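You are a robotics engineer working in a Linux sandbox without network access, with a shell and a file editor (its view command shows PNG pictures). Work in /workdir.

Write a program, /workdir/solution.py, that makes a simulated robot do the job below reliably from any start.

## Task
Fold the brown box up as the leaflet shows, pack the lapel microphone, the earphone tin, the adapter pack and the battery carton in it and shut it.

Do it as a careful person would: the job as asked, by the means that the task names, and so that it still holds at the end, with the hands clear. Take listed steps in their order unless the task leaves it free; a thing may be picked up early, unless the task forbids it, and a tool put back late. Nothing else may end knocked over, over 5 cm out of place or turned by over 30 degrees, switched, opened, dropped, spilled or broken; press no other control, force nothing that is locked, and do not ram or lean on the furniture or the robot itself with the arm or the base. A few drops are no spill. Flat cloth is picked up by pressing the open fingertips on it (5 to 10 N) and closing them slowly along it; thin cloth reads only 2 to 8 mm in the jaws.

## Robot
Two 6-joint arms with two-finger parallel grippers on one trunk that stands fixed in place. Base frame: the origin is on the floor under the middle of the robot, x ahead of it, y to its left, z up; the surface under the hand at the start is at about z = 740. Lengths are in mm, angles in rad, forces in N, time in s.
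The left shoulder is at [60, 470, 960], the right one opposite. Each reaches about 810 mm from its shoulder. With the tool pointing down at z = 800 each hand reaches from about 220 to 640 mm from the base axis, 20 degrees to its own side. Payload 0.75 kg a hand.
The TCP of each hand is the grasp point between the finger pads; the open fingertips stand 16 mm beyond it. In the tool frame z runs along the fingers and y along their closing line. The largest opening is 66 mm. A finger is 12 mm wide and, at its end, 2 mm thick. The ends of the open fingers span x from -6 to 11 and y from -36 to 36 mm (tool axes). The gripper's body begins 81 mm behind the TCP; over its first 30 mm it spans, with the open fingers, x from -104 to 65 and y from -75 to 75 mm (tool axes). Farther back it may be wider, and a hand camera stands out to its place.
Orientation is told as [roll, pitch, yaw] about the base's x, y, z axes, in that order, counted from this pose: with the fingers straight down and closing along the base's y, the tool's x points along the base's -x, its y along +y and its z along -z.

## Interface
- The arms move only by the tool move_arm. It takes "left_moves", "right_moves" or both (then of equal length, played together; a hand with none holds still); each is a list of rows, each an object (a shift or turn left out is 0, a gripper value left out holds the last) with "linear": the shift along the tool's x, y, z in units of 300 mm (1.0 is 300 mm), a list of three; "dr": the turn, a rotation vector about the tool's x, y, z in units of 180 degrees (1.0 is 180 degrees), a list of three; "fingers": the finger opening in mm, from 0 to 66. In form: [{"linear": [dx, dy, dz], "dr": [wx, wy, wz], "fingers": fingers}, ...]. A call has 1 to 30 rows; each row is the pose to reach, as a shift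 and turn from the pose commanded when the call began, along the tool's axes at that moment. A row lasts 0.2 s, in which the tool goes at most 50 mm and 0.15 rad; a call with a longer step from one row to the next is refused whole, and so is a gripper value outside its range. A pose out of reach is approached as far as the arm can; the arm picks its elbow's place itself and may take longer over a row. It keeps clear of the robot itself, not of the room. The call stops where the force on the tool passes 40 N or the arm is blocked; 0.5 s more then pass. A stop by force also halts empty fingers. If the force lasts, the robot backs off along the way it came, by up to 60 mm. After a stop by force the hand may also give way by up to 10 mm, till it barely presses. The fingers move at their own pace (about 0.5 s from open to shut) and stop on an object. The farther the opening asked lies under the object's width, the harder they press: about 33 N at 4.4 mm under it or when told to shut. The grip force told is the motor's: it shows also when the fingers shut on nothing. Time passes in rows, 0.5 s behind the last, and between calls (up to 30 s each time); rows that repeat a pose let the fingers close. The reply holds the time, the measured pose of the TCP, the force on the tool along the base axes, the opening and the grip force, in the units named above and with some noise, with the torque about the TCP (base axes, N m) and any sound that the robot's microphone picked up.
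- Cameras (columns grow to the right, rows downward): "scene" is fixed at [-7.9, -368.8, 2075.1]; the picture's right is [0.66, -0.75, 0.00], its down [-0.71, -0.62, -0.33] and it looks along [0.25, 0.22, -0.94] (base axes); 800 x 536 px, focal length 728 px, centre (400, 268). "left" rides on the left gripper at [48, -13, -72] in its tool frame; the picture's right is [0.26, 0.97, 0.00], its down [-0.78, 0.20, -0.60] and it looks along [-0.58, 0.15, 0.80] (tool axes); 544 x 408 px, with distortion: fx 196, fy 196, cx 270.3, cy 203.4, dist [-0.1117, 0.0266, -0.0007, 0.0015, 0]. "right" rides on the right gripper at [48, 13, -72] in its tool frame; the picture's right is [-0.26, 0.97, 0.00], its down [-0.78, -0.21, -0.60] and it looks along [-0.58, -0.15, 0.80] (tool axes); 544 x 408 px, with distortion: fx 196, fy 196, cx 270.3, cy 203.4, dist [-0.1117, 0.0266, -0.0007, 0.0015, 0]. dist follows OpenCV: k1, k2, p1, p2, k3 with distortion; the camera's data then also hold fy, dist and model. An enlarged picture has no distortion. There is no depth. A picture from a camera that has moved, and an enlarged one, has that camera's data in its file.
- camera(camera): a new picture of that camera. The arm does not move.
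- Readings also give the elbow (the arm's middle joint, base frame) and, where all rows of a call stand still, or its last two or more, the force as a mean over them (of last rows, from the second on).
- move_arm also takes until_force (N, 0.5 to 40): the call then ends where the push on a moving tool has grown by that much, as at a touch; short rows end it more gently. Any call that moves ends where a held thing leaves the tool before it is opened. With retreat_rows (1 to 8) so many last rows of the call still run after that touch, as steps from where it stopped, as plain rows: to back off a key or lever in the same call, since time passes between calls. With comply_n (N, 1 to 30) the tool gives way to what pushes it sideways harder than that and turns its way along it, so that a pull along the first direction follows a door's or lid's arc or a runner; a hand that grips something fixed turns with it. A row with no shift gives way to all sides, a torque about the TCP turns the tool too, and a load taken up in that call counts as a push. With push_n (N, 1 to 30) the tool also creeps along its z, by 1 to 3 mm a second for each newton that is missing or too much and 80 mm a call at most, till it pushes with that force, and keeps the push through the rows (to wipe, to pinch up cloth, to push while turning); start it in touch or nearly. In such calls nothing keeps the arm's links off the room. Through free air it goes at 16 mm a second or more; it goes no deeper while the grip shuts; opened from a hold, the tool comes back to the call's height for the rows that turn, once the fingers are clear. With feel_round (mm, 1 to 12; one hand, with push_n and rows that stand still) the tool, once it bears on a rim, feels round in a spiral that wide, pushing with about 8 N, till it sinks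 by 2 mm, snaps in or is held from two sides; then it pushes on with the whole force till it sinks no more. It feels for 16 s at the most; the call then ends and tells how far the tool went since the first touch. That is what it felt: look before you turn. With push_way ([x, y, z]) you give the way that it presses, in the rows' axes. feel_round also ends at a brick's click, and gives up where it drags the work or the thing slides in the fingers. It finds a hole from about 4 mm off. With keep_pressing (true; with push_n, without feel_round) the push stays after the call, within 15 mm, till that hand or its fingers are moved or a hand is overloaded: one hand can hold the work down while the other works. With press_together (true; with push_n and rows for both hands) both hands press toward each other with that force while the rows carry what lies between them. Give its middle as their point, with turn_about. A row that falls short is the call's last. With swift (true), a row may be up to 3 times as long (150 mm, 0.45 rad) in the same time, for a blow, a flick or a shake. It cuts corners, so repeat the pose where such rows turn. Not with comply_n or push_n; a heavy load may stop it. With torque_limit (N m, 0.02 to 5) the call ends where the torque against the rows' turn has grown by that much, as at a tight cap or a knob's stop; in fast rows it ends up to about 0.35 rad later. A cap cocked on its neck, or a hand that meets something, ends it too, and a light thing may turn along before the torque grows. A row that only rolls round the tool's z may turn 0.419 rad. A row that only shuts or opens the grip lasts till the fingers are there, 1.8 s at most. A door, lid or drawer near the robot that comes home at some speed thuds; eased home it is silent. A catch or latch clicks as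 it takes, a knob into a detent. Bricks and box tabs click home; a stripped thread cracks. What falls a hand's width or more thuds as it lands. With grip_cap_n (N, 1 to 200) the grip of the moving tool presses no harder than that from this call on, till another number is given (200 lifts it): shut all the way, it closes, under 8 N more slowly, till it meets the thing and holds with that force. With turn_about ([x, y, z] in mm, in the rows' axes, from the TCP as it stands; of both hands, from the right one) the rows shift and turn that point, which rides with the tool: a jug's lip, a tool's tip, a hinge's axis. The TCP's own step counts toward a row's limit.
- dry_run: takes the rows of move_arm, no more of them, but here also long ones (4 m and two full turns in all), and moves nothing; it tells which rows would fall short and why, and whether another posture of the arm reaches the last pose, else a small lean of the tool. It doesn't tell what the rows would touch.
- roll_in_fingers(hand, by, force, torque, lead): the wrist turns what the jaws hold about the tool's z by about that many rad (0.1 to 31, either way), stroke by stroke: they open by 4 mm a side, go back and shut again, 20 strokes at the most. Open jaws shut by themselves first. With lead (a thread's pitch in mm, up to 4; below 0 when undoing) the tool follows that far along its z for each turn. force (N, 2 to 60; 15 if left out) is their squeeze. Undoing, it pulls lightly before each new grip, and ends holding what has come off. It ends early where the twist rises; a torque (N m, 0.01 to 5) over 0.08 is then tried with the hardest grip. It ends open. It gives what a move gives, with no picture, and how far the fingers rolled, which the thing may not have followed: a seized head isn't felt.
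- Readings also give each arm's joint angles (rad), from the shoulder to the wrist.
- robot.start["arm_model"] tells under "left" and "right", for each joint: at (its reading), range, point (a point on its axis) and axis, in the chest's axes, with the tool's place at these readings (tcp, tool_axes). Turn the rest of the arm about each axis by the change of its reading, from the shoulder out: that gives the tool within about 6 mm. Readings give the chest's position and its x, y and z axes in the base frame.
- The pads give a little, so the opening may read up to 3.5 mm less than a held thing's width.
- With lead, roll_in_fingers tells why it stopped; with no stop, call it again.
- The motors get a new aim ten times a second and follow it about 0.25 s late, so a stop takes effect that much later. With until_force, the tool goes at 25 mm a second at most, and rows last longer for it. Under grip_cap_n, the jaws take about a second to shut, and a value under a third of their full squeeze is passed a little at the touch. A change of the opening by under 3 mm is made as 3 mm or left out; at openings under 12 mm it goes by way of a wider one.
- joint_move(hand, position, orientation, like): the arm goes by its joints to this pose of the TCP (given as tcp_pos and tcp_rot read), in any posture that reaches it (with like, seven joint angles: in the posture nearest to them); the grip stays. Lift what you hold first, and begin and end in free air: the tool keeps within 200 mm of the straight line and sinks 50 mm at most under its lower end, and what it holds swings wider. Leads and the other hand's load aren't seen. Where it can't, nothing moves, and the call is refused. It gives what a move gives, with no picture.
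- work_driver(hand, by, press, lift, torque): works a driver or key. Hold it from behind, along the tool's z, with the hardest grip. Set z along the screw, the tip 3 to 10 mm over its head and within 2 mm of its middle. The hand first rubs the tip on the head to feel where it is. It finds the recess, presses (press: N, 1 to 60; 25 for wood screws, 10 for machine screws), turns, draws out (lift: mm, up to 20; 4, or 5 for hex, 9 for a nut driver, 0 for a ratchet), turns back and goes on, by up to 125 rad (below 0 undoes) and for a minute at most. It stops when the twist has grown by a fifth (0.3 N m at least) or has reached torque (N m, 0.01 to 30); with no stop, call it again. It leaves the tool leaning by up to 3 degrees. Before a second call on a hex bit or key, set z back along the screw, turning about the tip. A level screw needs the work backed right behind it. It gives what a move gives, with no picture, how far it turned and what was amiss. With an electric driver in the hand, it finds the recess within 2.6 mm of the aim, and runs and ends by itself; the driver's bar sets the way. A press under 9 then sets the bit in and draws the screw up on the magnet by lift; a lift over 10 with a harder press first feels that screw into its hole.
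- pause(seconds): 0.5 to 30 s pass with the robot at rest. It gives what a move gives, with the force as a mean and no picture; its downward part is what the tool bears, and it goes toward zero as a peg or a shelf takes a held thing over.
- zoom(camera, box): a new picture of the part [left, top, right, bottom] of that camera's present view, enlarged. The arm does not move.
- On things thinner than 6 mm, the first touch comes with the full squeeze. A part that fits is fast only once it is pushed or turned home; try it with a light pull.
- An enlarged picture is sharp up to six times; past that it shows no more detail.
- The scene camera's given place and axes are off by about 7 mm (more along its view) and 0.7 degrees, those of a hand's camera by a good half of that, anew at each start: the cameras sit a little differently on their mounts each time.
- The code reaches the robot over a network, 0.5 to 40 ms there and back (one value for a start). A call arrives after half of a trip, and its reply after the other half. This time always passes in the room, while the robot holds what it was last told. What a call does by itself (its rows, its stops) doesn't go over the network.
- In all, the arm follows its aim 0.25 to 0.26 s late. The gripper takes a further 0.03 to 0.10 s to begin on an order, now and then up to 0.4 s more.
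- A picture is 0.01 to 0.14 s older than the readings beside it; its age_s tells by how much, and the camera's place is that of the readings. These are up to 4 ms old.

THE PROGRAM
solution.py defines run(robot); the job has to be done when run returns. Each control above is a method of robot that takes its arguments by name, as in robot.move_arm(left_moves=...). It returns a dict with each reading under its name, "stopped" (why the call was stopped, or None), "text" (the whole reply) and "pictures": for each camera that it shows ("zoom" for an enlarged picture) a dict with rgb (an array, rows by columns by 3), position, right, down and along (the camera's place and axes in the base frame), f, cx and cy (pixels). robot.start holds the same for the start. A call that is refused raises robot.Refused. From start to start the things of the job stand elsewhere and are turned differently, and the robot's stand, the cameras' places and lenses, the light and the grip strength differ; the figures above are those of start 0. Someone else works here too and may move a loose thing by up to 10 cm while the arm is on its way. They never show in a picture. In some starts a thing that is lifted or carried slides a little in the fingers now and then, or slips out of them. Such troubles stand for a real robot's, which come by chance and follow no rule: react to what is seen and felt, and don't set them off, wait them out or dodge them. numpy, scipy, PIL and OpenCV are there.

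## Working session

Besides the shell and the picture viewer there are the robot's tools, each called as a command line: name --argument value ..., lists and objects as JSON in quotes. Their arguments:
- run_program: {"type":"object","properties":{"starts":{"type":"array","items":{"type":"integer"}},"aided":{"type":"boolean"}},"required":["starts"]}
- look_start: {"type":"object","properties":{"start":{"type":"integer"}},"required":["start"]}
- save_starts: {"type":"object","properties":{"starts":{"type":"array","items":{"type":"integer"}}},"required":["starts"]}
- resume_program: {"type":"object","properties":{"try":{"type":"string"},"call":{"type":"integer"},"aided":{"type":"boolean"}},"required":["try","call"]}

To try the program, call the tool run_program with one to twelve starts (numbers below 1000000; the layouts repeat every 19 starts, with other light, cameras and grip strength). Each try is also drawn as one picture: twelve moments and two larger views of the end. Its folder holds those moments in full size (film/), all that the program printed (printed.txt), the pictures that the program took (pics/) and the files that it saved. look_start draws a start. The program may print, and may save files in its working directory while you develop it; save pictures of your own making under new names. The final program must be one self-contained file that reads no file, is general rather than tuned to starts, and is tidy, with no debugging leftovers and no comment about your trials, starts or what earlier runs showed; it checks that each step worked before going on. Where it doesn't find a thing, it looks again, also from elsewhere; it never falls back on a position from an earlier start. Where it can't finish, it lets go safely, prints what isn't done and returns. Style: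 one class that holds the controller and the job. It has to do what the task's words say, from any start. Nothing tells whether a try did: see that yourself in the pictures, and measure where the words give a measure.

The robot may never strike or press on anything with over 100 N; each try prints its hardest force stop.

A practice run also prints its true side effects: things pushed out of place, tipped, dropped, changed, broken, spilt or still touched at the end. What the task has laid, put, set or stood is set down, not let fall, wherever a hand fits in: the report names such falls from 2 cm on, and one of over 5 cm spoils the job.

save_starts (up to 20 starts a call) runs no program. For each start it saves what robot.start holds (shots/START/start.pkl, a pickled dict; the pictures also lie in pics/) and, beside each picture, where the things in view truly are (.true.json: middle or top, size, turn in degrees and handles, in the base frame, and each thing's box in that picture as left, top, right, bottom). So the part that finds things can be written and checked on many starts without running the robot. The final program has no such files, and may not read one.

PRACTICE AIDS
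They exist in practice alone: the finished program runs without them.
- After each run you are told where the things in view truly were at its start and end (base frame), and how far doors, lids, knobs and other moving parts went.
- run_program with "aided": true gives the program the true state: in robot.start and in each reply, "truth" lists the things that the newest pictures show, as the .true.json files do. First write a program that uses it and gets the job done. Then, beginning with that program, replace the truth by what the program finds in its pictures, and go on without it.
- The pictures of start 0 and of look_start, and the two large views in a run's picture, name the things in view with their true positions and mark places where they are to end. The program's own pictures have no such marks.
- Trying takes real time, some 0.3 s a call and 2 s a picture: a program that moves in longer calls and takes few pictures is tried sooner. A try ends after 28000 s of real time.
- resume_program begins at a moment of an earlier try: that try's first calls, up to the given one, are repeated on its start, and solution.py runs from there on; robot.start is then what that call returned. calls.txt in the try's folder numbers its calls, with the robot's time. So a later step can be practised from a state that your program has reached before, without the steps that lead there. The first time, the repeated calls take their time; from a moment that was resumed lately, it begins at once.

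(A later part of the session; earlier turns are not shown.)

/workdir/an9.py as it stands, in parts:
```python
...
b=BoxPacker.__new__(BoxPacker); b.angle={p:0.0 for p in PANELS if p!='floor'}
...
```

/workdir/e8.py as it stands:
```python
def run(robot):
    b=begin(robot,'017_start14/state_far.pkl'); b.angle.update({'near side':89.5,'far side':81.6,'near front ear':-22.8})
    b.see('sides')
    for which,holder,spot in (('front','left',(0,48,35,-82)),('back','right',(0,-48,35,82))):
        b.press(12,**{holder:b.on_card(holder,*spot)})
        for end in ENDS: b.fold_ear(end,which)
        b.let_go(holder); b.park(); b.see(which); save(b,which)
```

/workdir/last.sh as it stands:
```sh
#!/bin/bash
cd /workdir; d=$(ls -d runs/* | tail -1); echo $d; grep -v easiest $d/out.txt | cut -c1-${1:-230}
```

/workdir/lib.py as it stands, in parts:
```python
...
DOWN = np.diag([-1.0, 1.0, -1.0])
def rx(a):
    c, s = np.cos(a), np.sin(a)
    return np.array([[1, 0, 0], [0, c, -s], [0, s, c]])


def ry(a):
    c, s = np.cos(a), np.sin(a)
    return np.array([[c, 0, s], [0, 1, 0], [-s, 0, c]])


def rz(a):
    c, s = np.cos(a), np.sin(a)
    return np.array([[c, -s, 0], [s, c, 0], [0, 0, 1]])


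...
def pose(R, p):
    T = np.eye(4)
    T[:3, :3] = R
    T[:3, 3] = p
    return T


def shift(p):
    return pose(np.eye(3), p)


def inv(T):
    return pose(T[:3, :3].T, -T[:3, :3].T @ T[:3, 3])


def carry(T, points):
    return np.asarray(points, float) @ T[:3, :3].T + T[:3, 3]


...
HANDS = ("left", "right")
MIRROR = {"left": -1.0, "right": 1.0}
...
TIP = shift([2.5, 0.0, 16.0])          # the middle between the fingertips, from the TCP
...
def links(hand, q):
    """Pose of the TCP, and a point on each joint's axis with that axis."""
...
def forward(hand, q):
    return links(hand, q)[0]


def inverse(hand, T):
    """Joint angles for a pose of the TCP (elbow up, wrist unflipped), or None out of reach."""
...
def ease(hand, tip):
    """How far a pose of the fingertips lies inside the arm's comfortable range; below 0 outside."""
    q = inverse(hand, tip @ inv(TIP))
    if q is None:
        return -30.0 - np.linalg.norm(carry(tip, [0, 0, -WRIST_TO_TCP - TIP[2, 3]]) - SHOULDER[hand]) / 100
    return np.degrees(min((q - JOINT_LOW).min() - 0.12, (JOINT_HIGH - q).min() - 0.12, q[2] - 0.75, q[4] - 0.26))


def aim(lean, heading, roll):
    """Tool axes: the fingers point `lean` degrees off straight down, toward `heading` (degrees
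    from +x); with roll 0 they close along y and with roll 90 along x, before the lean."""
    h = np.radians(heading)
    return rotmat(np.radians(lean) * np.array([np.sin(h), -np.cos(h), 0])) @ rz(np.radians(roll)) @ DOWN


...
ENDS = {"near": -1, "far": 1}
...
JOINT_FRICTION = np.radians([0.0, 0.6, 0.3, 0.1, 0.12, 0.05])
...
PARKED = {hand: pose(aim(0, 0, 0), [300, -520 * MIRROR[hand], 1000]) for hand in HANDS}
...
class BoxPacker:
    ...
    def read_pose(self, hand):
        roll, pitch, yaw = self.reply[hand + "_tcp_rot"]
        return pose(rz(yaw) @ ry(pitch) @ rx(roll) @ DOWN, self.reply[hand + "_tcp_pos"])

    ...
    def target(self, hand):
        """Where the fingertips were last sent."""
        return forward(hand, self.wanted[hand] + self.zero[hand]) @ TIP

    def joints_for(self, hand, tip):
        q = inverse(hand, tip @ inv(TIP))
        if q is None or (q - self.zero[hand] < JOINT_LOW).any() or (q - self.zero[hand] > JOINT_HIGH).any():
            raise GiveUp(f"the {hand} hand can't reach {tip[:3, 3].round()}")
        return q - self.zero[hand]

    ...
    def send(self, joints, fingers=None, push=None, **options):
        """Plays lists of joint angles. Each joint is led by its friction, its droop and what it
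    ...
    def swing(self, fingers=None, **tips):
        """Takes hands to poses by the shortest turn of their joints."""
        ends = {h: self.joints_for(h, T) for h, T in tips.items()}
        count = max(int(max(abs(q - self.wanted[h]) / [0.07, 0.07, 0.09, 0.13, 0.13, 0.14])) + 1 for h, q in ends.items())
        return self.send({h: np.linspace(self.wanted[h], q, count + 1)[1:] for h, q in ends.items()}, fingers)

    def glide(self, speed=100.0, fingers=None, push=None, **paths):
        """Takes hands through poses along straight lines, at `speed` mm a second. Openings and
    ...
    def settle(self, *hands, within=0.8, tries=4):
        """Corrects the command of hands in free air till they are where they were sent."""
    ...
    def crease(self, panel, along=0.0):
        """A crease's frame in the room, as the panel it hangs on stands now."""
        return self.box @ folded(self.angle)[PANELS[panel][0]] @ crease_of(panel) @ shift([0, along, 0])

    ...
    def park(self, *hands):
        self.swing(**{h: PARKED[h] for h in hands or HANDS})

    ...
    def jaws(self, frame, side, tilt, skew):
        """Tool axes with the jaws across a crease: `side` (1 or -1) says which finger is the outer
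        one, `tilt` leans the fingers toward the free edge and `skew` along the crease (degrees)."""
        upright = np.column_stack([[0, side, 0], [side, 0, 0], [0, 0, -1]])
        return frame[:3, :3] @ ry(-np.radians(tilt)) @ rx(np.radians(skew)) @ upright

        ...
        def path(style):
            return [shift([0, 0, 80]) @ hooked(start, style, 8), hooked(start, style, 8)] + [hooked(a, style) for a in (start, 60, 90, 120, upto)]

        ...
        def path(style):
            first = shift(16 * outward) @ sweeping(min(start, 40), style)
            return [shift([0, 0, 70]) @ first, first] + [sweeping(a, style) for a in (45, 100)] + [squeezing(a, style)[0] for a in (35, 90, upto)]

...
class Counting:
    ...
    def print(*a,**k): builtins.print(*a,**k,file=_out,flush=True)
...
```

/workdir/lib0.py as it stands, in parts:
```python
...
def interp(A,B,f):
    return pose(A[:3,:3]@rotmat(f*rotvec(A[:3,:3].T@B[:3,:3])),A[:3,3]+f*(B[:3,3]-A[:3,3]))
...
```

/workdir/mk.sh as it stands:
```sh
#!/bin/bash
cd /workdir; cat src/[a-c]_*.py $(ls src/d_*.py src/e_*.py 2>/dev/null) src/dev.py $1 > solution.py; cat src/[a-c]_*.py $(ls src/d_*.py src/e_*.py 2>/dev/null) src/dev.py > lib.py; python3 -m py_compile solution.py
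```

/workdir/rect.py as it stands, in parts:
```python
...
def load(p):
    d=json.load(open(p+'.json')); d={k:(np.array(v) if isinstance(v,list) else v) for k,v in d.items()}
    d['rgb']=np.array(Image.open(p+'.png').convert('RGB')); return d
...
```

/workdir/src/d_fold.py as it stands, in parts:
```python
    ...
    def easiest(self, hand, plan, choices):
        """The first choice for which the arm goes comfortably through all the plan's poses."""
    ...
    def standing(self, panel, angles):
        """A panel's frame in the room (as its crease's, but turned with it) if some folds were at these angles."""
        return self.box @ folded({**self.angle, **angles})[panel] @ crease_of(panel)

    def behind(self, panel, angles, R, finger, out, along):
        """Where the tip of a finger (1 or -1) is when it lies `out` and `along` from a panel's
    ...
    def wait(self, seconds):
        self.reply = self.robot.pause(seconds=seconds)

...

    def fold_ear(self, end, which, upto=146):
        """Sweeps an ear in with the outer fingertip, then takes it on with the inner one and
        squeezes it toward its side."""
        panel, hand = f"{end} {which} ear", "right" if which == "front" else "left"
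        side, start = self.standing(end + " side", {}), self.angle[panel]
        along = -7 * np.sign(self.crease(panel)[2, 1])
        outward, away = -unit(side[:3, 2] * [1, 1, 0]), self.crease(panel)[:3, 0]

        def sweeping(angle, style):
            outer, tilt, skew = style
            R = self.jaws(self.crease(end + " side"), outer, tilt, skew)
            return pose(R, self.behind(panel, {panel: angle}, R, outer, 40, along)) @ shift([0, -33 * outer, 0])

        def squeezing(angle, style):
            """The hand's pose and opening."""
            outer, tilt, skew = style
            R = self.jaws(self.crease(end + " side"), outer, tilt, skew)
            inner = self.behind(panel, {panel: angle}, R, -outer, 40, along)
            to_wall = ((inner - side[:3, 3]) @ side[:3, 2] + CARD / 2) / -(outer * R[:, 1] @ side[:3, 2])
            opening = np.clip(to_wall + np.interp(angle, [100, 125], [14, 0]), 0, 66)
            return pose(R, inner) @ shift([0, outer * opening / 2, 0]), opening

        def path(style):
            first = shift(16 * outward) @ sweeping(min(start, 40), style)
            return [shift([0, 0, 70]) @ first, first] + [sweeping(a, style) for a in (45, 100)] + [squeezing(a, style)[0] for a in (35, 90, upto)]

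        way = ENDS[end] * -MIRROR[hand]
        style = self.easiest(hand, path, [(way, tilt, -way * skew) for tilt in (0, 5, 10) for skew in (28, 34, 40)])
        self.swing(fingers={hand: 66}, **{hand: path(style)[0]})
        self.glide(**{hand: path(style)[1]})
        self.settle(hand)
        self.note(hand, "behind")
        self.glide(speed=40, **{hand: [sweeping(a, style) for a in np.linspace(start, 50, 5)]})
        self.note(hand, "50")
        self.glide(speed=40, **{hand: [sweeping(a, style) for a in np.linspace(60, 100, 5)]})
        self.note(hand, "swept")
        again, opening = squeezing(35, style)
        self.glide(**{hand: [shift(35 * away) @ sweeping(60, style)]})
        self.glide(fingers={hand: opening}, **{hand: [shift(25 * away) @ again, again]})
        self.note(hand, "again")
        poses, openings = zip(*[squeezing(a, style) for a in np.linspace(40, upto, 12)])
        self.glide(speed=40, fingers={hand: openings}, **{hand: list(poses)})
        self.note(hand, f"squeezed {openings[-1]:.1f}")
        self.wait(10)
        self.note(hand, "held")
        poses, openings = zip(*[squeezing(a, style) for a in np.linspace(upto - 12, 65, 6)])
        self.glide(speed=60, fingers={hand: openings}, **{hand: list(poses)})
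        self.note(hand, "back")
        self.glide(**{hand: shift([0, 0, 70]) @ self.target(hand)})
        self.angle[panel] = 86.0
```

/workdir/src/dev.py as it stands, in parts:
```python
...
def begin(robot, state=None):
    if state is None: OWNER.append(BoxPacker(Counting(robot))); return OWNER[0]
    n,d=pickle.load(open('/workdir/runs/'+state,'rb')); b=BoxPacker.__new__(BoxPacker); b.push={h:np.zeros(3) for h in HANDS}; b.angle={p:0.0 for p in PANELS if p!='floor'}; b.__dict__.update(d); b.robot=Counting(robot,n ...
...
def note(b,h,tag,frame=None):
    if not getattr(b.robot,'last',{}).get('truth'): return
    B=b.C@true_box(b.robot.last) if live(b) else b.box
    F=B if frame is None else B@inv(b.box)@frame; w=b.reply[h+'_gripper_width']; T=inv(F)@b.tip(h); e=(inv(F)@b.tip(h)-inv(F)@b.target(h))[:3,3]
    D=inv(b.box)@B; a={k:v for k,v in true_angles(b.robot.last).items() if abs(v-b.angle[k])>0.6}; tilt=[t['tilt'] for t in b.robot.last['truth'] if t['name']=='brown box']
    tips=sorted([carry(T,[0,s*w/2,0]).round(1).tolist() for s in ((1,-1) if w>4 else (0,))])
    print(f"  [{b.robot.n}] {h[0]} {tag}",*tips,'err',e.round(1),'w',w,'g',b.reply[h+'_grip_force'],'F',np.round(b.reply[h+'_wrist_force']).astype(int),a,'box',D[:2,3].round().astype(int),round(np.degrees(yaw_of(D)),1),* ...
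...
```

```bash
cd /workdir; cat > tmp/t.py <<'EOF'
import sys; sys.path.insert(0,'/workdir')
from lib import *
n,d=pickle.load(open('runs/017_start14/state_far.pkl','rb')); b=BoxPacker.__new__(BoxPacker); b.__dict__.update(d)
for end in ENDS:
  for outer in (1,-1):
    for tilt in (0,10):
      for skew in (28,40):
        R=b.jaws(b.crease(end+' side'),outer,tilt,ENDS[end]*skew)
        for p in ([ENDS[end]*80,-128,20],[ENDS[end]*90,-55,20]):
            T=pose(R,carry(b.box,p)); q=inverse('right',T@inv(TIP))
            print(end,outer,tilt,skew,p,'z',R[:,2].round(2),'x',R[:,0].round(2),None if q is None else np.degrees(q).round(),round(ease('right',T),1))
EOF
python3 tmp/t.py
```

```text
near 1 0 28 [-80, -128, 20] z [-0.03  0.47 -0.88] x [ 0.05 -0.88 -0.47] [ 46.  39.  94.  39.  34. -77.] 18.7
near 1 0 28 [-90, -55, 20] z [-0.03  0.47 -0.88] x [ 0.05 -0.88 -0.47] [ 53.  46.  80.  31.  37. -63.] 17.1
near 1 0 40 [-80, -128, 20] z [-0.04  0.64 -0.77] x [ 0.04 -0.76 -0.64] [  42.   39.  100.   69.   32. -109.] 17.5
near 1 0 40 [-90, -55, 20] z [-0.04  0.64 -0.77] x [ 0.04 -0.76 -0.64] [ 50.  45.  88.  61.  30. -93.] 15.4
near 1 10 28 [-80, -128, 20] z [-0.18  0.46 -0.87] x [-0.03 -0.89 -0.46] [ 43.  43.  86.  39.  46. -74.] 20.0
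near 1 10 28 [-90, -55, 20] z [-0.18  0.46 -0.87] x [-0.03 -0.89 -0.46] [ 50.  50.  72.  35.  49. -62.] 12.9
near 1 10 40 [-80, -128, 20] z [-0.17  0.63 -0.75] x [-0.07 -0.77 -0.63] [ 40.  42.  94.  62.  43. -97.] 20.6
near 1 10 40 [-90, -55, 20] z [-0.17  0.63 -0.75] x [-0.07 -0.77 -0.63] [ 47.  48.  82.  57.  41. -84.] 15.0
near -1 0 28 [-80, -128, 20] z [-0.03  0.47 -0.88] x [-0.05  0.88  0.47] [ 46.  39.  95.  39.  33. 101.] 18.4
near -1 0 28 [-90, -55, 20] z [-0.03  0.47 -0.88] x [-0.05  0.88  0.47] [ 53.  46.  81.  31.  36. 116.] 17.4
near -1 0 40 [-80, -128, 20] z [-0.04  0.64 -0.77] x [-0.04  0.76  0.64] [ 42.  39. 101.  70.  32.  69.] 17.5
near -1 0 40 [-90, -55, 20] z [-0.04  0.64 -0.77] x [-0.04  0.76  0.64] [50. 45. 89. 62. 30. 85.] 15.2
near -1 10 28 [-80, -128, 20] z [-0.18  0.46 -0.87] x [0.03 0.89 0.46] [ 43.  43.  87.  40.  46. 105.] 20.2
near -1 10 28 [-90, -55, 20] z [-0.18  0.46 -0.87] x [0.03 0.89 0.46] [ 50.  50.  73.  36.  48. 117.] 13.3
near -1 10 40 [-80, -128, 20] z [-0.17  0.63 -0.75] x [0.07 0.77 0.63] [40. 43. 95. 62. 42. 82.] 20.5
near -1 10 40 [-90, -55, 20] z [-0.17  0.63 -0.75] x [0.07 0.77 0.63] [47. 48. 83. 58. 41. 95.] 15.1
far 1 0 28 [80, -128, 20] z [-0.03  0.47 -0.88] x [-0.05  0.88  0.47] [ 35.  64.  44.  28.  60. 110.] -0.6
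far 1 0 28 [90, -55, 20] z [-0.03  0.47 -0.88] x [-0.05  0.88  0.47] None -36.3
far 1 0 40 [80, -128, 20] z [-0.04  0.64 -0.77] x [-0.04  0.76  0.64] [32. 61. 54. 45. 53. 94.] 1.8
far 1 0 40 [90, -55, 20] z [-0.04  0.64 -0.77] x [-0.04  0.76  0.64] None -36.1
far 1 10 28 [80, -128, 20] z [ 0.13  0.48 -0.87] x [-0.13  0.88  0.46] [ 37.  56.  59.  27.  44. 105.] 6.6
far 1 10 28 [90, -55, 20] z [ 0.13  0.48 -0.87] x [-0.13  0.88  0.46] [ 42.  77.  18.  18.  61. 121.] -25.0
far 1 10 40 [80, -128, 20] z [ 0.1   0.65 -0.75] x [-0.16  0.76  0.63] [33. 56. 65. 50. 40. 82.] 7.0
far 1 10 40 [90, -55, 20] z [ 0.1   0.65 -0.75] x [-0.16  0.76  0.63] [ 39.  68.  40.  38.  46. 101.] -5.3
far -1 0 28 [80, -128, 20] z [-0.03  0.47 -0.88] x [ 0.05 -0.88 -0.47] [ 35.  64.  42.  27.  61. -69.] -1.1
far -1 0 28 [90, -55, 20] z [-0.03  0.47 -0.88] x [ 0.05 -0.88 -0.47] None -36.3
far -1 0 40 [80, -128, 20] z [-0.04  0.64 -0.77] x [ 0.04 -0.76 -0.64] [ 32.  61.  53.  45.  53. -85.] 1.7
far -1 0 40 [90, -55, 20] z [-0.04  0.64 -0.77] x [ 0.04 -0.76 -0.64] None -36.1
far -1 10 28 [80, -128, 20] z [ 0.13  0.48 -0.87] x [ 0.13 -0.88 -0.46] [ 37.  57.  58.  26.  44. -74.] 6.4
far -1 10 28 [90, -55, 20] z [ 0.13  0.48 -0.87] x [ 0.13 -0.88 -0.46] None -36.1
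far -1 10 40 [80, -128, 20] z [ 0.1   0.65 -0.75] x [ 0.16 -0.76 -0.63] [ 33.  56.  65.  49.  40. -97.] 7.1
far -1 10 40 [90, -55, 20] z [ 0.1   0.65 -0.75] x [ 0.16 -0.76 -0.63] [ 39.  69.  39.  38.  47. -78.] -5.6
```

```bash
cd /workdir; python3 - <<'EOF'
s=open('src/d_fold.py').read()
i=s.index('    def fold_ear(')
s=s[:i]+'''    def fold_ear(self, end, which, upto=146):
        """Sweeps an ear in with the outer fingertip, then takes it on with the inner one and
        squeezes it toward its side."""
        panel, side, hand = f"{end} {which} ear", end + " side", "right" if which == "front" else "left"
        wall, start, outer = self.standing(side, {}), self.angle[panel], ENDS[end] * -MIRROR[hand]
        along = -7 * np.sign(self.crease(panel)[2, 1])
        outward, away = self.crease(side)[:3, 0], self.crease(panel)[:3, 0]

        def sweeping(angle, style):
            R = self.jaws(self.crease(side), outer, *style)
            return pose(R, self.behind(panel, {panel: angle}, R, outer, 40, along)) @ shift([0, -33 * outer, 0])

        def squeezing(angle, style):
            """The hand's pose and opening."""
            R = self.jaws(self.crease(side), outer, *style)
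            inner = self.behind(panel, {panel: angle}, R, -outer, 40, along)
            to_wall = (inner - self.behind(side, {}, R, outer, 22, 0)) @ wall[:3, 2] / -(outer * R[:, 1] @ wall[:3, 2])
            opening = np.clip(to_wall + np.interp(angle, [100, 125], [14, 0]), 0, 66)
            return pose(R, inner) @ shift([0, outer * opening / 2, 0]), opening

        styles = [(tilt, -outer * skew) for tilt in (0, 6, 12, 18, 24) for skew in (28, 34, 40)]
        first = self.easiest(hand, lambda k: [shift([0, 0, 70] + 16 * outward) @ sweeping(0, k), sweeping(45, k), sweeping(100, k)], styles)
        second = self.easiest(hand, lambda k: [squeezing(a, k)[0] for a in (35, 90, upto)], styles)
        beside = shift(16 * outward) @ sweeping(start, first)
        self.swing(fingers={hand: 66}, **{hand: shift([0, 0, 70]) @ beside})
        self.glide(**{hand: beside})
        self.settle(hand)
        self.note(hand, "behind")
        self.glide(speed=40, **{hand: [sweeping(a, first) for a in np.linspace(start, 50, 5)]})
        self.note(hand, "50")
        self.glide(speed=40, **{hand: [sweeping(a, first) for a in np.linspace(60, 100, 5)]})
        self.note(hand, "swept")
        again, opening = squeezing(35, second)
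        self.glide(**{hand: [shift(35 * away) @ sweeping(60, first)]})
        self.glide(fingers={hand: opening}, **{hand: [shift(25 * away) @ again, again]})
        self.note(hand, "again")
        poses, openings = zip(*[squeezing(a, second) for a in np.linspace(40, upto, 12)])
        self.glide(speed=40, fingers={hand: openings}, **{hand: list(poses)})
        self.note(hand, f"squeezed {openings[-1]:.1f}")
        self.wait(10)
        self.note(hand, "held")
        poses, openings = zip(*[squeezing(a, second) for a in np.linspace(upto - 12, 65, 6)])
        self.glide(speed=60, fingers={hand: openings}, **{hand: list(poses)})
        self.note(hand, "back")
        self.glide(**{hand: shift([0, 0, 70]) @ self.target(hand)})
        self.angle[panel] = 86.0
'''
open('src/d_fold.py','w').write(s)
EOF
./mk.sh e8.py; python3 mock.py e8.py
```

```text
RESUME 017_start14 124
  easiest right (0, -28.0) 13.1
  easiest right (0, -28.0) 16.5
  easiest right (0, 34.0) 1.9
  easiest right (24, 28.0) 0.8
  easiest left (0, 28.0) 16.6
  easiest left (0, 28.0) 11.0
  easiest left (0, -28.0) 24.1
  easiest left (0, -28.0) 15.8
MOCK {'right lim': (6.4, 15)}
```

resume_program --try "017_start14" --call 124 --aided true

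```text
start 14: the program ran to its end; ended at 388 s after 73 calls; force stops 0; side effects: none; picture: runs/018_start14/film.png
truly, at the start (base frame, mm): brown box middle [427.0, 28.0, 741.0], turned -6.0 degrees; lapel microphone middle [560.0, -266.0, 754.0], turned -80.0 degrees; brown box inside top [427.0, 30.0, 743.0], turned -6.0 degrees; earphone tin middle [480.0, -276.0, 754.0], turned -83.0 degrees; adapter pack middle [405.0, -284.0, 754.0], turned -86.0 degrees; battery carton middle [339.0, -292.0, 753.0], turned -79.0 degrees; goods tray middle [453.0, -279.0, 745.0], turned -83.0 degrees; brown box left side middle [307.0, 42.0, 741.0], turned to 0.0 degrees (shut 90.0, open 0.0); brown box left front ear middle [294.0, -75.0, 741.0], turned to -0.0 degrees (shut 90.0, open 0.0); brown box front wall middle [414.0, -87.0, 741.0], turned to -0.0 degrees (shut 90.0, open 0.0); brown box inner wall middle [408.0, -142.0, 741.0], turned to 0.0 degrees (shut 90.0, open 0.0); brown box wall top middle [411.0, -115.0, 741.0], turned to -0.0 degrees (shut 90.0, open 0.0); brown box left back ear middle [320.0, 157.0, 741.0], turned to 0.0 degrees (shut 90.0, open 0.0); brown box back wall middle [440.0, 144.0, 741.0], turned to -0.0 degrees (shut 90.0, open 0.0); brown box right side middle [548.0, 14.0, 741.0], turned to 0.0 degrees (shut 90.0, open 0.0); brown box right front ear middle [534.0, -102.0, 741.0], turned to -0.0 degrees (shut 90.0, open 0.0)
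truly, at the end (base frame, mm): brown box middle [450.0, 89.0, 741.0], turned 3.0 degrees; lapel microphone middle [560.0, -266.0, 754.0], turned -80.0 degrees; brown box inside top [450.0, 91.0, 743.0], turned 3.0 degrees; earphone tin middle [480.0, -276.0, 754.0], turned -83.0 degrees; adapter pack middle [405.0, -284.0, 754.0], turned -86.0 degrees; battery carton middle [339.0, -292.0, 753.0], turned -79.0 degrees; brown box lid flap middle [431.0, 423.0, 742.0], turned to 0.3 degrees (shut 90.0, open 0.0); brown box left lid wing middle [326.0, 313.0, 742.0], turned to 0.6 degrees (shut 90.0, open 0.0); brown box lid middle [437.0, 316.0, 742.0], turned to -0.0 degrees (shut 90.0, open 0.0); goods tray middle [453.0, -279.0, 745.0], turned -83.0 degrees; brown box right lid wing middle [548.0, 326.0, 742.0], turned to 0.3 degrees (shut 90.0, open 0.0); brown box left back ear middle [374.0, 176.0, 767.0], turned to 83.9 degrees (shut 90.0, open 0.0); brown box back wall middle [443.0, 206.0, 742.0], turned to 0.0 degrees (shut 90.0, open 0.0)
truly, parts that move: brown box left side turns from 90 (shut) to 0 (open) degrees: 0 at the start, 0 to 151.2 on the way, 87 at the end; brown box left front ear turns from 90 (shut) to 0 (open) degrees: -0 at the start, -46.3 to 142.1 on the way, 84.3 at the end; brown box front wall turns from 90 (shut) to 0 (open) degrees: -0 at the start, -0 to 0.2 on the way, 0.1 at the end; brown box inner wall turns from 90 (shut) to 0 (open) degrees: 0 at the start, 0 to 0 on the way, -0 at the end; brown box wall top turns from 90 (shut) to 0 (open) degrees: -0 at the start, -0 to -0 on the way, -0 at the end; brown box left back ear turns from 90 (shut) to 0 (open) degrees: 0 at the start, -46.3 to 147.1 on the way, 83.9 at the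 end; brown box back wall turns from 90 (shut) to 0 (open) degrees: -0 at the start, -0 to 0.1 on the way, 0 at the end; brown box right side turns from 90 (shut) to 0 (open) degrees: 0 at the start, 0 to 137.8 on the way, 78.1 at the end
```

```bash
cd /workdir; ./last.sh 250
```

```text
runs/018_start14
SEE 126 sides [444.  89.] 3.3 {'near side': 89.5, 'near front ear': -22.8, 'near back ear': -22.8, 'near wing': 0.7, 'far side': 81.6} unseen ['front wall', 'wall top', 'inner wall', 'near side', 'near front ear', 'far side', 'far front ear', 'far ba
  [135] r behind [-134.5, -122.6, 19.3] [-68.4, -122.8, 19.0] err [-0.1 -0.  -0.6] w 66.1 g 0.1 F [ 6  7 -6] {'far back ear': -1.0} box [0 0] -0.1
  [136] r 50 [-72.1, -115.9, 23.6] [-6.0, -114.7, 23.8] err [-3.   3.   3.5] w 66.1 g 0.1 F [-8 -8  3] {'near front ear': 46.1, 'near side': 91.3, 'far back ear': -1.0, 'far front ear': -0.8} box [0 0] -0.1
  [137] r swept [-53.6, -88.7, 23.6] [12.5, -88.5, 24.0] err [ 2.3 -0.4  3.6] w 66.1 g 0.2 F [-8 -7  2] {'near front ear': 95.7, 'far back ear': -1.0, 'far front ear': -0.8} box [0 0] -0.1
  [139] r again [-108.0, -127.7, 23.3] [-79.9, -127.5, 23.5] err [3.7 1.  3.4] w 28.1 g 0.1 F [-5 -5  2] {'near front ear': 46.3, 'near side': 88.8, 'far back ear': -1.0} box [0 0] -0.1
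  [140] r squeezed 27.3 [-97.8, -61.2, 22.9] [-70.0, -61.4, 22.9] err [ 1.8 -3.2  2.8] w 27.8 g 0.3 F [-5 -8  3] {'near front ear': 140.8, 'near side': 90.3, 'far back ear': -1.0} box [1 1] 0.3
  [141] r held [-97.6, -60.1, 22.5] [-69.8, -60.2, 22.5] err [ 2.  -1.7  2.4] w 27.8 g 0.6 F [-2 -6  3] {'near front ear': 142.1, 'near side': 90.3, 'far back ear': -1.0} box [1 1] 0.2
  [142] r back [-114.0, -110.8, 21.0] [-65.3, -110.9, 20.8] err [-0.4  1.4  0.7] w 48.7 g 0.0 F [ 7  8 -5] {'near front ear': 84.4, 'near side': 87.8, 'far back ear': -1.0} box [1 1] 0.2
  [147] r behind [50.1, -129.1, 18.8] [115.9, -129.7, 19.2] err [-0.6  0.3 -0.3] w 65.8 g 0.1 F [16 10 -6] {'far front ear': -0.8, 'near side': 87.7, 'far back ear': -0.9, 'near front ear': 84.4} box [1 1] 0.2
  [148] r 50 [7.1, -126.4, 24.2] [72.9, -127.7, 24.9] err [ 2.3 -7.7  0.9] w 65.8 g 0.2 F [11  7 -6] {'far front ear': 38.6, 'near side': 87.7, 'near front ear': 84.4, 'far back ear': -0.9} box [1 1] 0.2
  [149] r swept [-7.4, -92.3, 33.9] [58.4, -93.6, 35.0] err [ 0.8 -4.2  8.8] w 65.8 g 0.1 F [-8 -8  3] {'far front ear': 88.4, 'near front ear': 84.4, 'near side': 87.7, 'far side': 80.5, 'far back ear': -0.9} box [1 1] 0.2
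  [151] r again [94.3, -138.9, 28.4] [124.8, -139.0, 42.5] err [-1.7 -1.6  8.7] w 33.6 g 0.0 F [-9 -7  3] {'far front ear': 42.4, 'near side': 87.7, 'far side': 80.5, 'far back ear': -0.9, 'near front ear': 84.4} box [1 1] 0.2
  [152] r squeezed 47.3 [71.3, -58.9, 31.1] [114.1, -58.7, 50.5] err [-2.  -0.6  7.9] w 47.0 g 0.6 F [-11 -10   2] {'far front ear': 135.3, 'far side': 74.0, 'near side': 87.7, 'far back ear': -0.9, 'near front ear': 84.4} box [1 1] 0.2
  [153] r held [71.7, -57.4, 30.4] [114.5, -57.2, 49.8] err [-1.6  0.8  7.2] w 47.0 g 0.8 F [-6 -7  2] {'far front ear': 136.9, 'far side': 74.0, 'near side': 87.7, 'far back ear': -0.9, 'near front ear': 84.4} box [1 1] 0.2
  [154] r back [61.4, -118.5, 24.2] [120.5, -118.3, 50.6] err [-5.6 -1.7 -0.3] w 64.7 g 0.0 F [11 10 -6] {'far front ear': 81.1, 'near side': 87.7, 'far side': 74.5, 'far back ear': -0.9, 'near front ear': 84.4} box [1 1] 0.2
SEE 160 front [445.  90.] 3.6 {'near side': 89.5, 'near front ear': 86.0, 'near back ear': -22.7, 'far side': 81.6, 'far front ear': 86.0} unseen ['front wall', 'wall top', 'inner wall', 'near side', 'near front ear', 'far side', 'far front ear', 'fa
== saved front call 160 t 310.7
  [170] l behind [-135.2, 122.6, 18.6] [-69.1, 122.5, 18.7] err [-1.1 -0.1 -1.1] w 66.1 g 0.0 F [-4  2  3] {'near front ear': 84.3, 'far front ear': 81.0, 'near side': 87.7, 'far side': 74.5} box [0 0] 0.0
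  [171] l 50 [-74.8, 117.7, 18.1] [-8.7, 117.0, 17.7] err [-5.4 -0.6 -2.2] w 66.1 g 0.0 F [-8  3  1] {'near back ear': 46.8, 'near front ear': 84.3, 'far front ear': 81.0, 'far side': 74.5} box [0 0] 0.0
  [172] l swept [-57.0, 90.2, 18.7] [9.1, 90.1, 18.8] err [-0.9  2.2 -1.5] w 66.1 g 0.1 F [-7  4  2] {'near back ear': 98.0, 'near front ear': 84.3, 'far front ear': 81.0, 'far side': 74.5, 'far back ear': -0.9} box [0 0] 0.0
  [174] l again [-113.8, 128.5, 18.5] [-85.7, 128.4, 18.4] err [-1.8  0.3 -1.6] w 28.1 g 0.0 F [-5  3  2] {'near back ear': 47.6, 'near front ear': 84.3, 'far front ear': 81.0, 'near side': 88.8, 'far side': 74.5} box [0 0] 0.0
  [175] l squeezed 27.3 [-99.1, 61.1, 17.7] [-71.6, 61.0, 17.6] err [-0.4  3.7 -2.5] w 27.5 g 0.2 F [-4  5  2] {'near back ear': 142.9, 'near side': 90.2, 'near front ear': 84.3, 'far front ear': 81.0, 'far side': 74.5} box [0 0] -0.1
  [176] l held [-100.8, 57.6, 17.7] [-73.5, 57.8, 17.8] err [ 0.2  0.2 -2.4] w 27.3 g 0.6 F [-2  1  2] {'near back ear': 147.1, 'near side': 88.2, 'near front ear': 84.3, 'far front ear': 80.9, 'far side': 74.5} box [ 2 -1] -0.7
  [177] l back [-117.2, 110.1, 18.3] [-68.5, 110.5, 18.0] err [-1.7 -1.2 -2. ] w 48.7 g 0.0 F [ 5 -4 -6] {'near back ear': 84.0, 'near front ear': 84.3, 'far front ear': 80.9, 'near side': 87.0, 'far side': 74.5} box [ 2 -1] -0.7
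  [184] l behind [48.8, 131.0, 19.9] [114.6, 131.4, 20.0] err [0.4 0.9 0.7] w 65.8 g 0.0 F [-6  2  0] {'far back ear': -0.9, 'near front ear': 84.3, 'far front ear': 80.9, 'near side': 87.0, 'far side': 74.5} box [ 2 -1] -0.7
  [185] l 50 [10.4, 124.0, 24.6] [76.2, 125.6, 24.8] err [7.6 5.1 1. ] w 65.8 g 0.2 F [10 -1 -5] {'far back ear': 37.7, 'near front ear': 84.3, 'far front ear': 80.9, 'near side': 87.0, 'far side': 82.7} box [ 2 -1] -0.7
  [186] l swept [-4.4, 92.2, 28.9] [61.3, 93.6, 29.5] err [5.6 3.6 3.6] w 65.8 g 0.2 F [-8  4  3] {'far back ear': 93.5, 'near front ear': 84.3, 'far front ear': 80.9, 'near back ear': 83.9, 'near side': 87.0} box [ 2 -1] -0.7
  [188] l again [88.6, 133.4, 23.7] [115.3, 133.7, 23.9] err [2.8 0.9 2.7] w 26.7 g 0.1 F [-10   4   4] {'far back ear': 45.5, 'near front ear': 84.3, 'far front ear': 80.9, 'near side': 87.0} box [ 2 -1] -0.7
  [189] l squeezed 28.8 [76.1, 62.8, 26.9] [105.4, 63.2, 27.2] err [5.4 3.5 3.6] w 29.3 g 0.2 F [-10   6   3] {'far back ear': 145.0, 'far side': 79.7, 'near front ear': 84.3, 'far front ear': 80.9, 'near side': 87.0, 'near back ear': 83.9} box [ 2 -
  [190] l held [76.2, 61.5, 27.2] [105.5, 61.9, 27.4] err [5.4 2.2 3.9] w 29.3 g 0.2 F [-5  3  3] {'far back ear': 145.5, 'far side': 78.5, 'near front ear': 84.3, 'far front ear': 80.9, 'near side': 87.0, 'near back ear': 83.9} box [ 2 -1] -0.7
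  [191] l back [66.4, 115.7, 24.2] [116.3, 116.6, 24.1] err [ 3.   1.  -0.3] w 49.9 g 0.0 F [10 -5 -6] {'far back ear': 86.4, 'near front ear': 84.3, 'far front ear': 80.9, 'near side': 87.0, 'far side': 78.1} box [ 2 -1] -0.7
SEE 197 back [448.  89.] 3.0 {'near side': 89.5, 'near front ear': 86.0, 'near back ear': 83.9, 'far side': 81.6, 'far front ear': 86.0, 'far back ear': 86.0} unseen ['front wall', 'wall top', 'inner wall', 'near side', 'near front ear', 'far side', 
== saved back call 197 t 387.7
```

```bash
cd /workdir; cat > tmp/t.py <<'EOF'
import sys; sys.path.insert(0,'/workdir')
from lib import *
L=pickle.load(open('runs/018_start14/log.pkl','rb'))
prev={}
for n,cmd,r in L:
    for h in HANDS:
        qc=inverse(h,cmd[h]); roll,pitch,yaw=r[h+'_tcp_rot']; qr=inverse(h,pose(rz(yaw)@ry(pitch)@rx(roll)@DOWN,r[h+'_tcp_pos']))
        if h in prev and abs(qr-prev[h]).max()>0.003 and h=='right' and n<160:
            T,P,A=links(h,qr)
            print(n,h[0],'q',np.degrees(qr).round().astype(int),'dq',np.degrees(qr-prev[h]).round(1),'e',np.degrees(qr-qc).round(2),'F',np.round(r[h+'_wrist_force']).astype(int))
        prev[h]=qr
EOF
python3 tmp/t.py
```

```text
131 r q [ 48  30  95  30  38 -65] dq [ 59.7  49.9 -24.   30.8 -41.3 -55.4] e [-0.33  0.29 -0.21 -0.67  0.49 -0.2 ] F [-3 -4  3]
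132 r q [ 48  38  97  38  30 -75] dq [-0.   8.2  1.3  8.1 -8.  -9.9] e [-0.37  0.08 -0.62 -0.58  0.24 -0.34] F [0 1 4]
133 r q [ 49  38  97  39  30 -74] dq [ 0.3  0.   0.1  0.1 -0.1  1. ] e [-0.39  1.67 -0.85 -0.95  0.23  0.21] F [ 5  5 -6]
134 r q [ 49  38  97  39  30 -75] dq [ 0.  -0.5  0.   0.4  0.3 -0.7] e [-0.41  1.87 -1.04 -0.96  0.48  0.24] F [ 6  6 -6]
135 r q [ 49  38  97  39  30 -74] dq [ 0.  -0.1  0.1 -0.3 -0.2  0.7] e [-0.38  1.97 -1.16 -1.22  0.58  0.8 ] F [ 6  7 -6]
136 r q [ 44  45  82  33  39 -72] dq [ -4.6   6.9 -15.3  -5.7   9.    2.2] e [ 0.    0.31 -0.53 -0.97  0.67 -0.03] F [-8 -8  3]
137 r q [ 45  50  71  29  43 -66] dq [  1.    5.2 -10.5  -3.5   3.6   6.1] e [-0.57  0.38 -0.6  -0.93  0.43  0.09] F [-8 -7  2]
138 r q [ 41  43  86  36  38 -78] dq [ -4.4  -7.   15.3   6.6  -4.3 -11.6] e [-0.26  2.   -1.22 -0.38  0.81 -0.  ] F [ 8  7 -6]
139 r q [ 48  37  97  38  31 -76] dq [ 6.9 -5.5 10.4  2.4 -7.7  1.9] e [-0.57  0.57 -1.11 -1.53  0.64  0.49] F [-5 -5  2]
140 r q [ 52  46  79  29  37 -60] dq [  4.6   8.6 -17.7  -9.3   5.9  15.2] e [-0.72  0.24 -0.35 -1.35  0.86  0.62] F [-5 -8  3]
142 r q [ 49  40  91  36  33 -71] dq [ -3.7  -5.8  12.4   6.5  -3.8 -10.7] e [-0.28  2.01 -1.61 -1.62  1.09  1.17] F [ 7  8 -5]
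143 r q [ 49  32  91  29  40 -63] dq [-0.  -7.9 -1.  -6.2  7.1  7.8] e [-0.29  2.12 -0.78 -0.81  0.25  0.36] F [ 2  1 -7]
144 r q [ 34  58  42  32  64 -69] dq [-14.9  26.3 -48.4   2.4  24.   -5.3] e [-0.46  1.8  -3.26 -0.87  1.81  0.75] F [-13  -8   2]
145 r q [ 34  65  43  34  58 -73] dq [ 0.1  6.4  0.5  2.  -6.  -4.3] e [-0.39  1.81 -3.89 -1.29  2.23  1.27] F [1 0 2]
146 r q [ 34  65  45  34  56 -74] dq [ 0.1  0.1  1.9  0.1 -1.5 -0.9] e [-0.32  3.72 -4.27 -1.56  2.47  1.38] F [16 10 -6]
147 r q [ 34  63  48  35  55 -75] dq [-0.  -1.9  3.   0.9 -1.5 -0.8] e [-0.27  3.1  -2.79 -0.99  1.21  0.74] F [16 10 -6]
148 r q [ 36  53  66  38  46 -79] dq [ 2.6 -9.5 18.4  3.7 -9.  -4. ] e [-1.    2.48 -1.75 -0.56  0.8  -0.1 ] F [11  7 -6]
149 r q [ 40  54  63  37  45 -73] dq [ 3.9  0.2 -2.5 -1.9 -0.7  5.3] e [-0.54  0.24 -0.67 -0.75  0.39  0.64] F [-8 -8  3]
150 r q [ 35  49  73  40  45 -84] dq [ -5.7  -4.2  10.1   3.9  -0.7 -10.5] e [-0.37  2.4  -2.16 -1.14  1.15  0.62] F [10  7 -6]
151 r q [ 38  53  66  23  27 -78] dq [  3.    3.2  -7.1 -17.7 -18.    5.3] e [-0.27  0.8  -1.74 -1.17  1.34  0.68] F [-9 -7  3]
152 r q [ 45  61  49  12  34 -61] dq [  7.4   7.9 -17.2 -11.2   7.1  16.9] e [-0.38  0.83 -1.57 -0.36  1.41 -0.11] F [-11 -10   2]
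154 r q [ 40  52  67  19  27 -73] dq [ -4.5  -8.5  17.6   7.6  -7.1 -11.3] e [-0.06  2.68 -2.15 -1.5   1.49  1.05] F [11 10 -6]
155 r q [ 40  45  66  16  34 -68] dq [ 0.  -6.8 -1.3 -3.6  7.4  4.4] e [-0.04  2.47 -1.32 -0.89  0.85  0.61] F [ 2  2 -5]
156 r q [ 40  45  65  16  34 -69] dq [-0.1  0.  -0.1  0.2  0.2 -0.2] e [-0.09  2.49 -1.47 -0.73  1.08  0.36] F [ 2  1 -5]
158 r q [-11 -23 123   1  78 -11] dq [-51.2 -68.4  57.5 -14.6  43.4  57.2] e [ 0.08  0.9  -0.82  0.62 -0.21 -0.42] F [6 0 1]
```

```bash
cd /workdir; cat > e9.py <<'EOF'
def run(robot):
    b=begin(robot); b.swing(fingers={h:66 for h in HANDS},**PARKED); JOINT_FRICTION[:]=0
    rng=np.random.default_rng(int(abs(robot.start['pictures']['scene']['position'][0])*10)); out=[]
    for k in range(9):
        Q={}
        for h in HANDS:
            while True:
                T=pose(aim(rng.uniform(0,45),rng.uniform(0,100)*MIRROR[h],rng.uniform(-120,120)),[rng.uniform(300,520),-MIRROR[h]*rng.uniform(90,300),rng.uniform(830,880)])
                if ease(h,T)>3 and (k%3==0 or np.degrees(b.joints_for(h,T)[2])<90): break
            Q[h]=b.joints_for(h,T)
        b.swing(**{h:forward(h,Q[h])@TIP for h in HANDS})
        for s2,s3 in ((1,1),(-1,1),(1,-1),(-1,-1)):
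            s=np.array([rng.choice([-1,1]),s2,s3,*rng.choice([-1,1],3)]); d=np.radians([2,3.5,3.5,4,4,4])*s
            b.send({h:list(np.linspace(b.wanted[h],Q[h]-d,3)[1:])+[Q[h]-d]+list(np.linspace(Q[h]-d,Q[h],5)[1:]) for h in HANDS})
            for h in HANDS: out.append((h,Q[h],s,b.command[h].copy(),b.read_pose(h),np.r_[b.reply[h+'_wrist_force'],b.reply[h+'_moment']]))
    pickle.dump(out,open('fr.pkl','wb')); b.park()
EOF
./mk.sh e9.py
```

```text
(no output)
```

run_program --starts '[1,7,14]' --aided true

```text
start 1: the program ran to its end; ended at 120 s after 49 calls; force stops 0; side effects: none; picture: runs/019_start1/film.png
truly, at the start (base frame, mm): brown box middle [440.0, 44.0, 741.0], turned -10.0 degrees; lapel microphone middle [540.0, -281.0, 754.0], turned -82.0 degrees; brown box inside top [440.0, 45.0, 743.0], turned -10.0 degrees; earphone tin middle [459.0, -288.0, 754.0], turned -85.0 degrees; adapter pack middle [385.0, -295.0, 754.0], turned -88.0 degrees; battery carton middle [318.0, -302.0, 753.0], turned -81.0 degrees; goods tray middle [432.0, -291.0, 745.0], turned -85.0 degrees; brown box left side middle [320.0, 64.0, 741.0], turned to 0.0 degrees (shut 90.0, open 0.0); brown box left front ear middle [301.0, -52.0, 741.0], turned to -0.0 degrees (shut 90.0, open 0.0); brown box front wall middle [420.0, -71.0, 741.0], turned to -0.0 degrees (shut 90.0, open 0.0); brown box left back ear middle [340.0, 178.0, 741.0], turned to 0.0 degrees (shut 90.0, open 0.0); brown box wall top middle [416.0, -98.0, 741.0], turned to -0.0 degrees (shut 90.0, open 0.0); brown box inner wall middle [411.0, -125.0, 741.0], turned to 0.0 degrees (shut 90.0, open 0.0); brown box back wall middle [460.0, 158.0, 741.0], turned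 to -0.0 degrees (shut 90.0, open 0.0); brown box right front ear middle [539.0, -93.0, 741.0], turned to -0.0 degrees (shut 90.0, open 0.0); brown box right side middle [559.0, 23.0, 741.0], turned to 0.0 degrees (shut 90.0, open 0.0)
truly, at the end (base frame, mm): brown box middle [440.0, 44.0, 741.0], turned -10.0 degrees; lapel microphone middle [540.0, -281.0, 754.0], turned -82.0 degrees; brown box inside top [440.0, 45.0, 743.0], turned -10.0 degrees; earphone tin middle [459.0, -288.0, 754.0], turned -85.0 degrees; adapter pack middle [385.0, -295.0, 754.0], turned -88.0 degrees; battery carton middle [318.0, -302.0, 753.0], turned -81.0 degrees; brown box left lid wing middle [369.0, 290.0, 741.0], turned to 0.0 degrees (shut 90.0, open 0.0); brown box lid flap middle [496.0, 373.0, 741.0], turned to 0.0 degrees (shut 90.0, open 0.0); goods tray middle [432.0, -291.0, 745.0], turned -85.0 degrees; brown box lid middle [478.0, 268.0, 741.0], turned to 0.0 degrees (shut 90.0, open 0.0); brown box left back ear middle [340.0, 178.0, 741.0], turned to 0.0 degrees (shut 90.0, open 0.0)
truly, parts that move: brown box left side turns from 90 (shut) to 0 (open) degrees: 0 at the start, 0 to 0 on the way, 0 at the end; brown box left front ear turns from 90 (shut) to 0 (open) degrees: -0 at the start, -0 to -0 on the way, -0 at the end; brown box front wall turns from 90 (shut) to 0 (open) degrees: -0 at the start, -0 to -0 on the way, -0 at the end; brown box left back ear turns from 90 (shut) to 0 (open) degrees: 0 at the start, 0 to 0 on the way, 0 at the end; brown box wall top turns from 90 (shut) to 0 (open) degrees: -0 at the start, -0 to -0 on the way, -0 at the end; brown box inner wall turns from 90 (shut) to 0 (open) degrees: 0 at the start, 0 to 0 on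 the way, 0 at the end; brown box back wall turns from 90 (shut) to 0 (open) degrees: -0 at the start, -0 to -0 on the way, -0 at the end; brown box right front ear turns from 90 (shut) to 0 (open) degrees: -0 at the start, -0 to -0 on the way, -0 at the end

start 7: the program ran to its end; ended at 120 s after 52 calls; force stops 0; side effects: none; picture: runs/019_start7/film.png
truly, at the start (base frame, mm): brown box middle [424.0, 43.0, 741.0], turned 14.0 degrees; lapel microphone middle [542.0, -299.0, 754.0], turned -96.0 degrees; brown box inside top [423.0, 45.0, 743.0], turned 14.0 degrees; earphone tin middle [462.0, -286.0, 754.0], turned -99.0 degrees; adapter pack middle [388.0, -274.0, 754.0], turned -102.0 degrees; battery carton middle [322.0, -263.0, 753.0], turned -95.0 degrees; goods tray middle [435.0, -282.0, 745.0], turned -99.0 degrees; brown box left side middle [306.0, 15.0, 741.0], turned to 0.0 degrees (shut 90.0, open 0.0); brown box left back ear middle [279.0, 127.0, 741.0], turned to 0.0 degrees (shut 90.0, open 0.0); brown box left front ear middle [334.0, -99.0, 741.0], turned to -0.0 degrees (shut 90.0, open 0.0); brown box back wall middle [396.0, 156.0, 741.0], turned to -0.0 degrees (shut 90.0, open 0.0); brown box front wall middle [451.0, -70.0, 741.0], turned to -0.0 degrees (shut 90.0, open 0.0); brown box wall top middle [458.0, -97.0, 741.0], turned to -0.0 degrees (shut 90.0, open 0.0); brown box inner wall middle [464.0, -123.0, 741.0], turned to 0.0 degrees (shut 90.0, open 0.0); brown box right side middle [541.0, 72.0, 741.0], turned to 0.0 degrees (shut 90.0, open 0.0); brown box right back ear middle [514.0, 185.0, 741.0], turned to 0.0 degrees (shut 90.0, open 0.0)
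truly, at the end (base frame, mm): brown box middle [424.0, 43.0, 741.0], turned 14.0 degrees; lapel microphone middle [542.0, -299.0, 754.0], turned -96.0 degrees; brown box inside top [423.0, 45.0, 743.0], turned 14.0 degrees; earphone tin middle [462.0, -286.0, 754.0], turned -99.0 degrees; adapter pack middle [388.0, -274.0, 754.0], turned -102.0 degrees; battery carton middle [322.0, -263.0, 753.0], turned -95.0 degrees; brown box lid flap middle [344.0, 368.0, 741.0], turned to 0.0 degrees (shut 90.0, open 0.0); brown box lid middle [370.0, 264.0, 741.0], turned to 0.0 degrees (shut 90.0, open 0.0); goods tray middle [435.0, -282.0, 745.0], turned -99.0 degrees; brown box left lid wing middle [261.0, 241.0, 741.0], turned to 0.0 degrees (shut 90.0, open 0.0); brown box right lid wing middle [477.0, 294.0, 741.0], turned to 0.0 degrees (shut 90.0, open 0.0)
truly, parts that move: brown box left side turns from 90 (shut) to 0 (open) degrees: 0 at the start, 0 to 0 on the way, 0 at the end; brown box left back ear turns from 90 (shut) to 0 (open) degrees: 0 at the start, 0 to 0 on the way, 0 at the end; brown box left front ear turns from 90 (shut) to 0 (open) degrees: -0 at the start, -0 to -0 on the way, -0 at the end; brown box back wall turns from 90 (shut) to 0 (open) degrees: -0 at the start, -0 to -0 on the way, -0 at the end; brown box front wall turns from 90 (shut) to 0 (open) degrees: -0 at the start, -0 to -0 on the way, -0 at the end; brown box wall top turns from 90 (shut) to 0 (open) degrees: -0 at the start, -0 to -0 on the way, -0 at the end; brown box inner wall turns from 90 (shut) to 0 (open) degrees: 0 at the start, 0 to 0 on the way, 0 at the end; brown box right side turns from 90 (shut) to 0 (open) degrees: 0 at the start, 0 to 0 on the way,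 0 at the end

start 14: the program ran to its end; ended at 122 s after 52 calls; force stops 0; side effects: none; picture: runs/019_start14/film.png
truly, at the start (base frame, mm): brown box middle [427.0, 28.0, 741.0], turned -6.0 degrees; lapel microphone middle [560.0, -266.0, 754.0], turned -80.0 degrees; brown box inside top [427.0, 30.0, 743.0], turned -6.0 degrees; earphone tin middle [480.0, -276.0, 754.0], turned -83.0 degrees; adapter pack middle [405.0, -284.0, 754.0], turned -86.0 degrees; battery carton middle [339.0, -292.0, 753.0], turned -79.0 degrees; goods tray middle [453.0, -279.0, 745.0], turned -83.0 degrees; brown box left side middle [307.0, 42.0, 741.0], turned to 0.0 degrees (shut 90.0, open 0.0); brown box left front ear middle [294.0, -75.0, 741.0], turned to -0.0 degrees (shut 90.0, open 0.0); brown box front wall middle [414.0, -87.0, 741.0], turned to -0.0 degrees (shut 90.0, open 0.0); brown box inner wall middle [408.0, -142.0, 741.0], turned to 0.0 degrees (shut 90.0, open 0.0); brown box wall top middle [411.0, -115.0, 741.0], turned to -0.0 degrees (shut 90.0, open 0.0); brown box left back ear middle [320.0, 157.0, 741.0], turned to 0.0 degrees (shut 90.0, open 0.0); brown box back wall middle [440.0, 144.0, 741.0], turned to -0.0 degrees (shut 90.0, open 0.0); brown box right side middle [548.0, 14.0, 741.0], turned to 0.0 degrees (shut 90.0, open 0.0); brown box right front ear middle [534.0, -102.0, 741.0], turned to -0.0 degrees (shut 90.0, open 0.0)
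truly, at the end (base frame, mm): brown box middle [427.0, 28.0, 741.0], turned -6.0 degrees; lapel microphone middle [560.0, -266.0, 754.0], turned -80.0 degrees; brown box inside top [427.0, 30.0, 743.0], turned -6.0 degrees; earphone tin middle [480.0, -276.0, 754.0], turned -83.0 degrees; adapter pack middle [405.0, -284.0, 754.0], turned -86.0 degrees; battery carton middle [339.0, -292.0, 753.0], turned -79.0 degrees; brown box lid flap middle [465.0, 360.0, 741.0], turned to 0.0 degrees (shut 90.0, open 0.0); brown box left lid wing middle [343.0, 270.0, 741.0], turned to 0.0 degrees (shut 90.0, open 0.0); goods tray middle [453.0, -279.0, 745.0], turned -83.0 degrees; brown box lid middle [453.0, 254.0, 741.0], turned to 0.0 degrees (shut 90.0, open 0.0)
truly, parts that move: brown box left side turns from 90 (shut) to 0 (open) degrees: 0 at the start, 0 to 0 on the way, 0 at the end; brown box left front ear turns from 90 (shut) to 0 (open) degrees: -0 at the start, -0 to -0 on the way, -0 at the end; brown box front wall turns from 90 (shut) to 0 (open) degrees: -0 at the start, -0 to -0 on the way, -0 at the end; brown box inner wall turns from 90 (shut) to 0 (open) degrees: 0 at the start, 0 to 0 on the way, 0 at the end; brown box wall top turns from 90 (shut) to 0 (open) degrees: -0 at the start, -0 to -0 on the way, -0 at the end; brown box left back ear turns from 90 (shut) to 0 (open) degrees: 0 at the start, 0 to 0 on the way, 0 at the end; brown box back wall turns from 90 (shut) to 0 (open) degrees: -0 at the start, -0 to -0 on the way, -0 at the end; brown box right side turns from 90 (shut) to 0 (open) degrees: 0 at the start, 0 to 0 on the way, 0 at the end
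```

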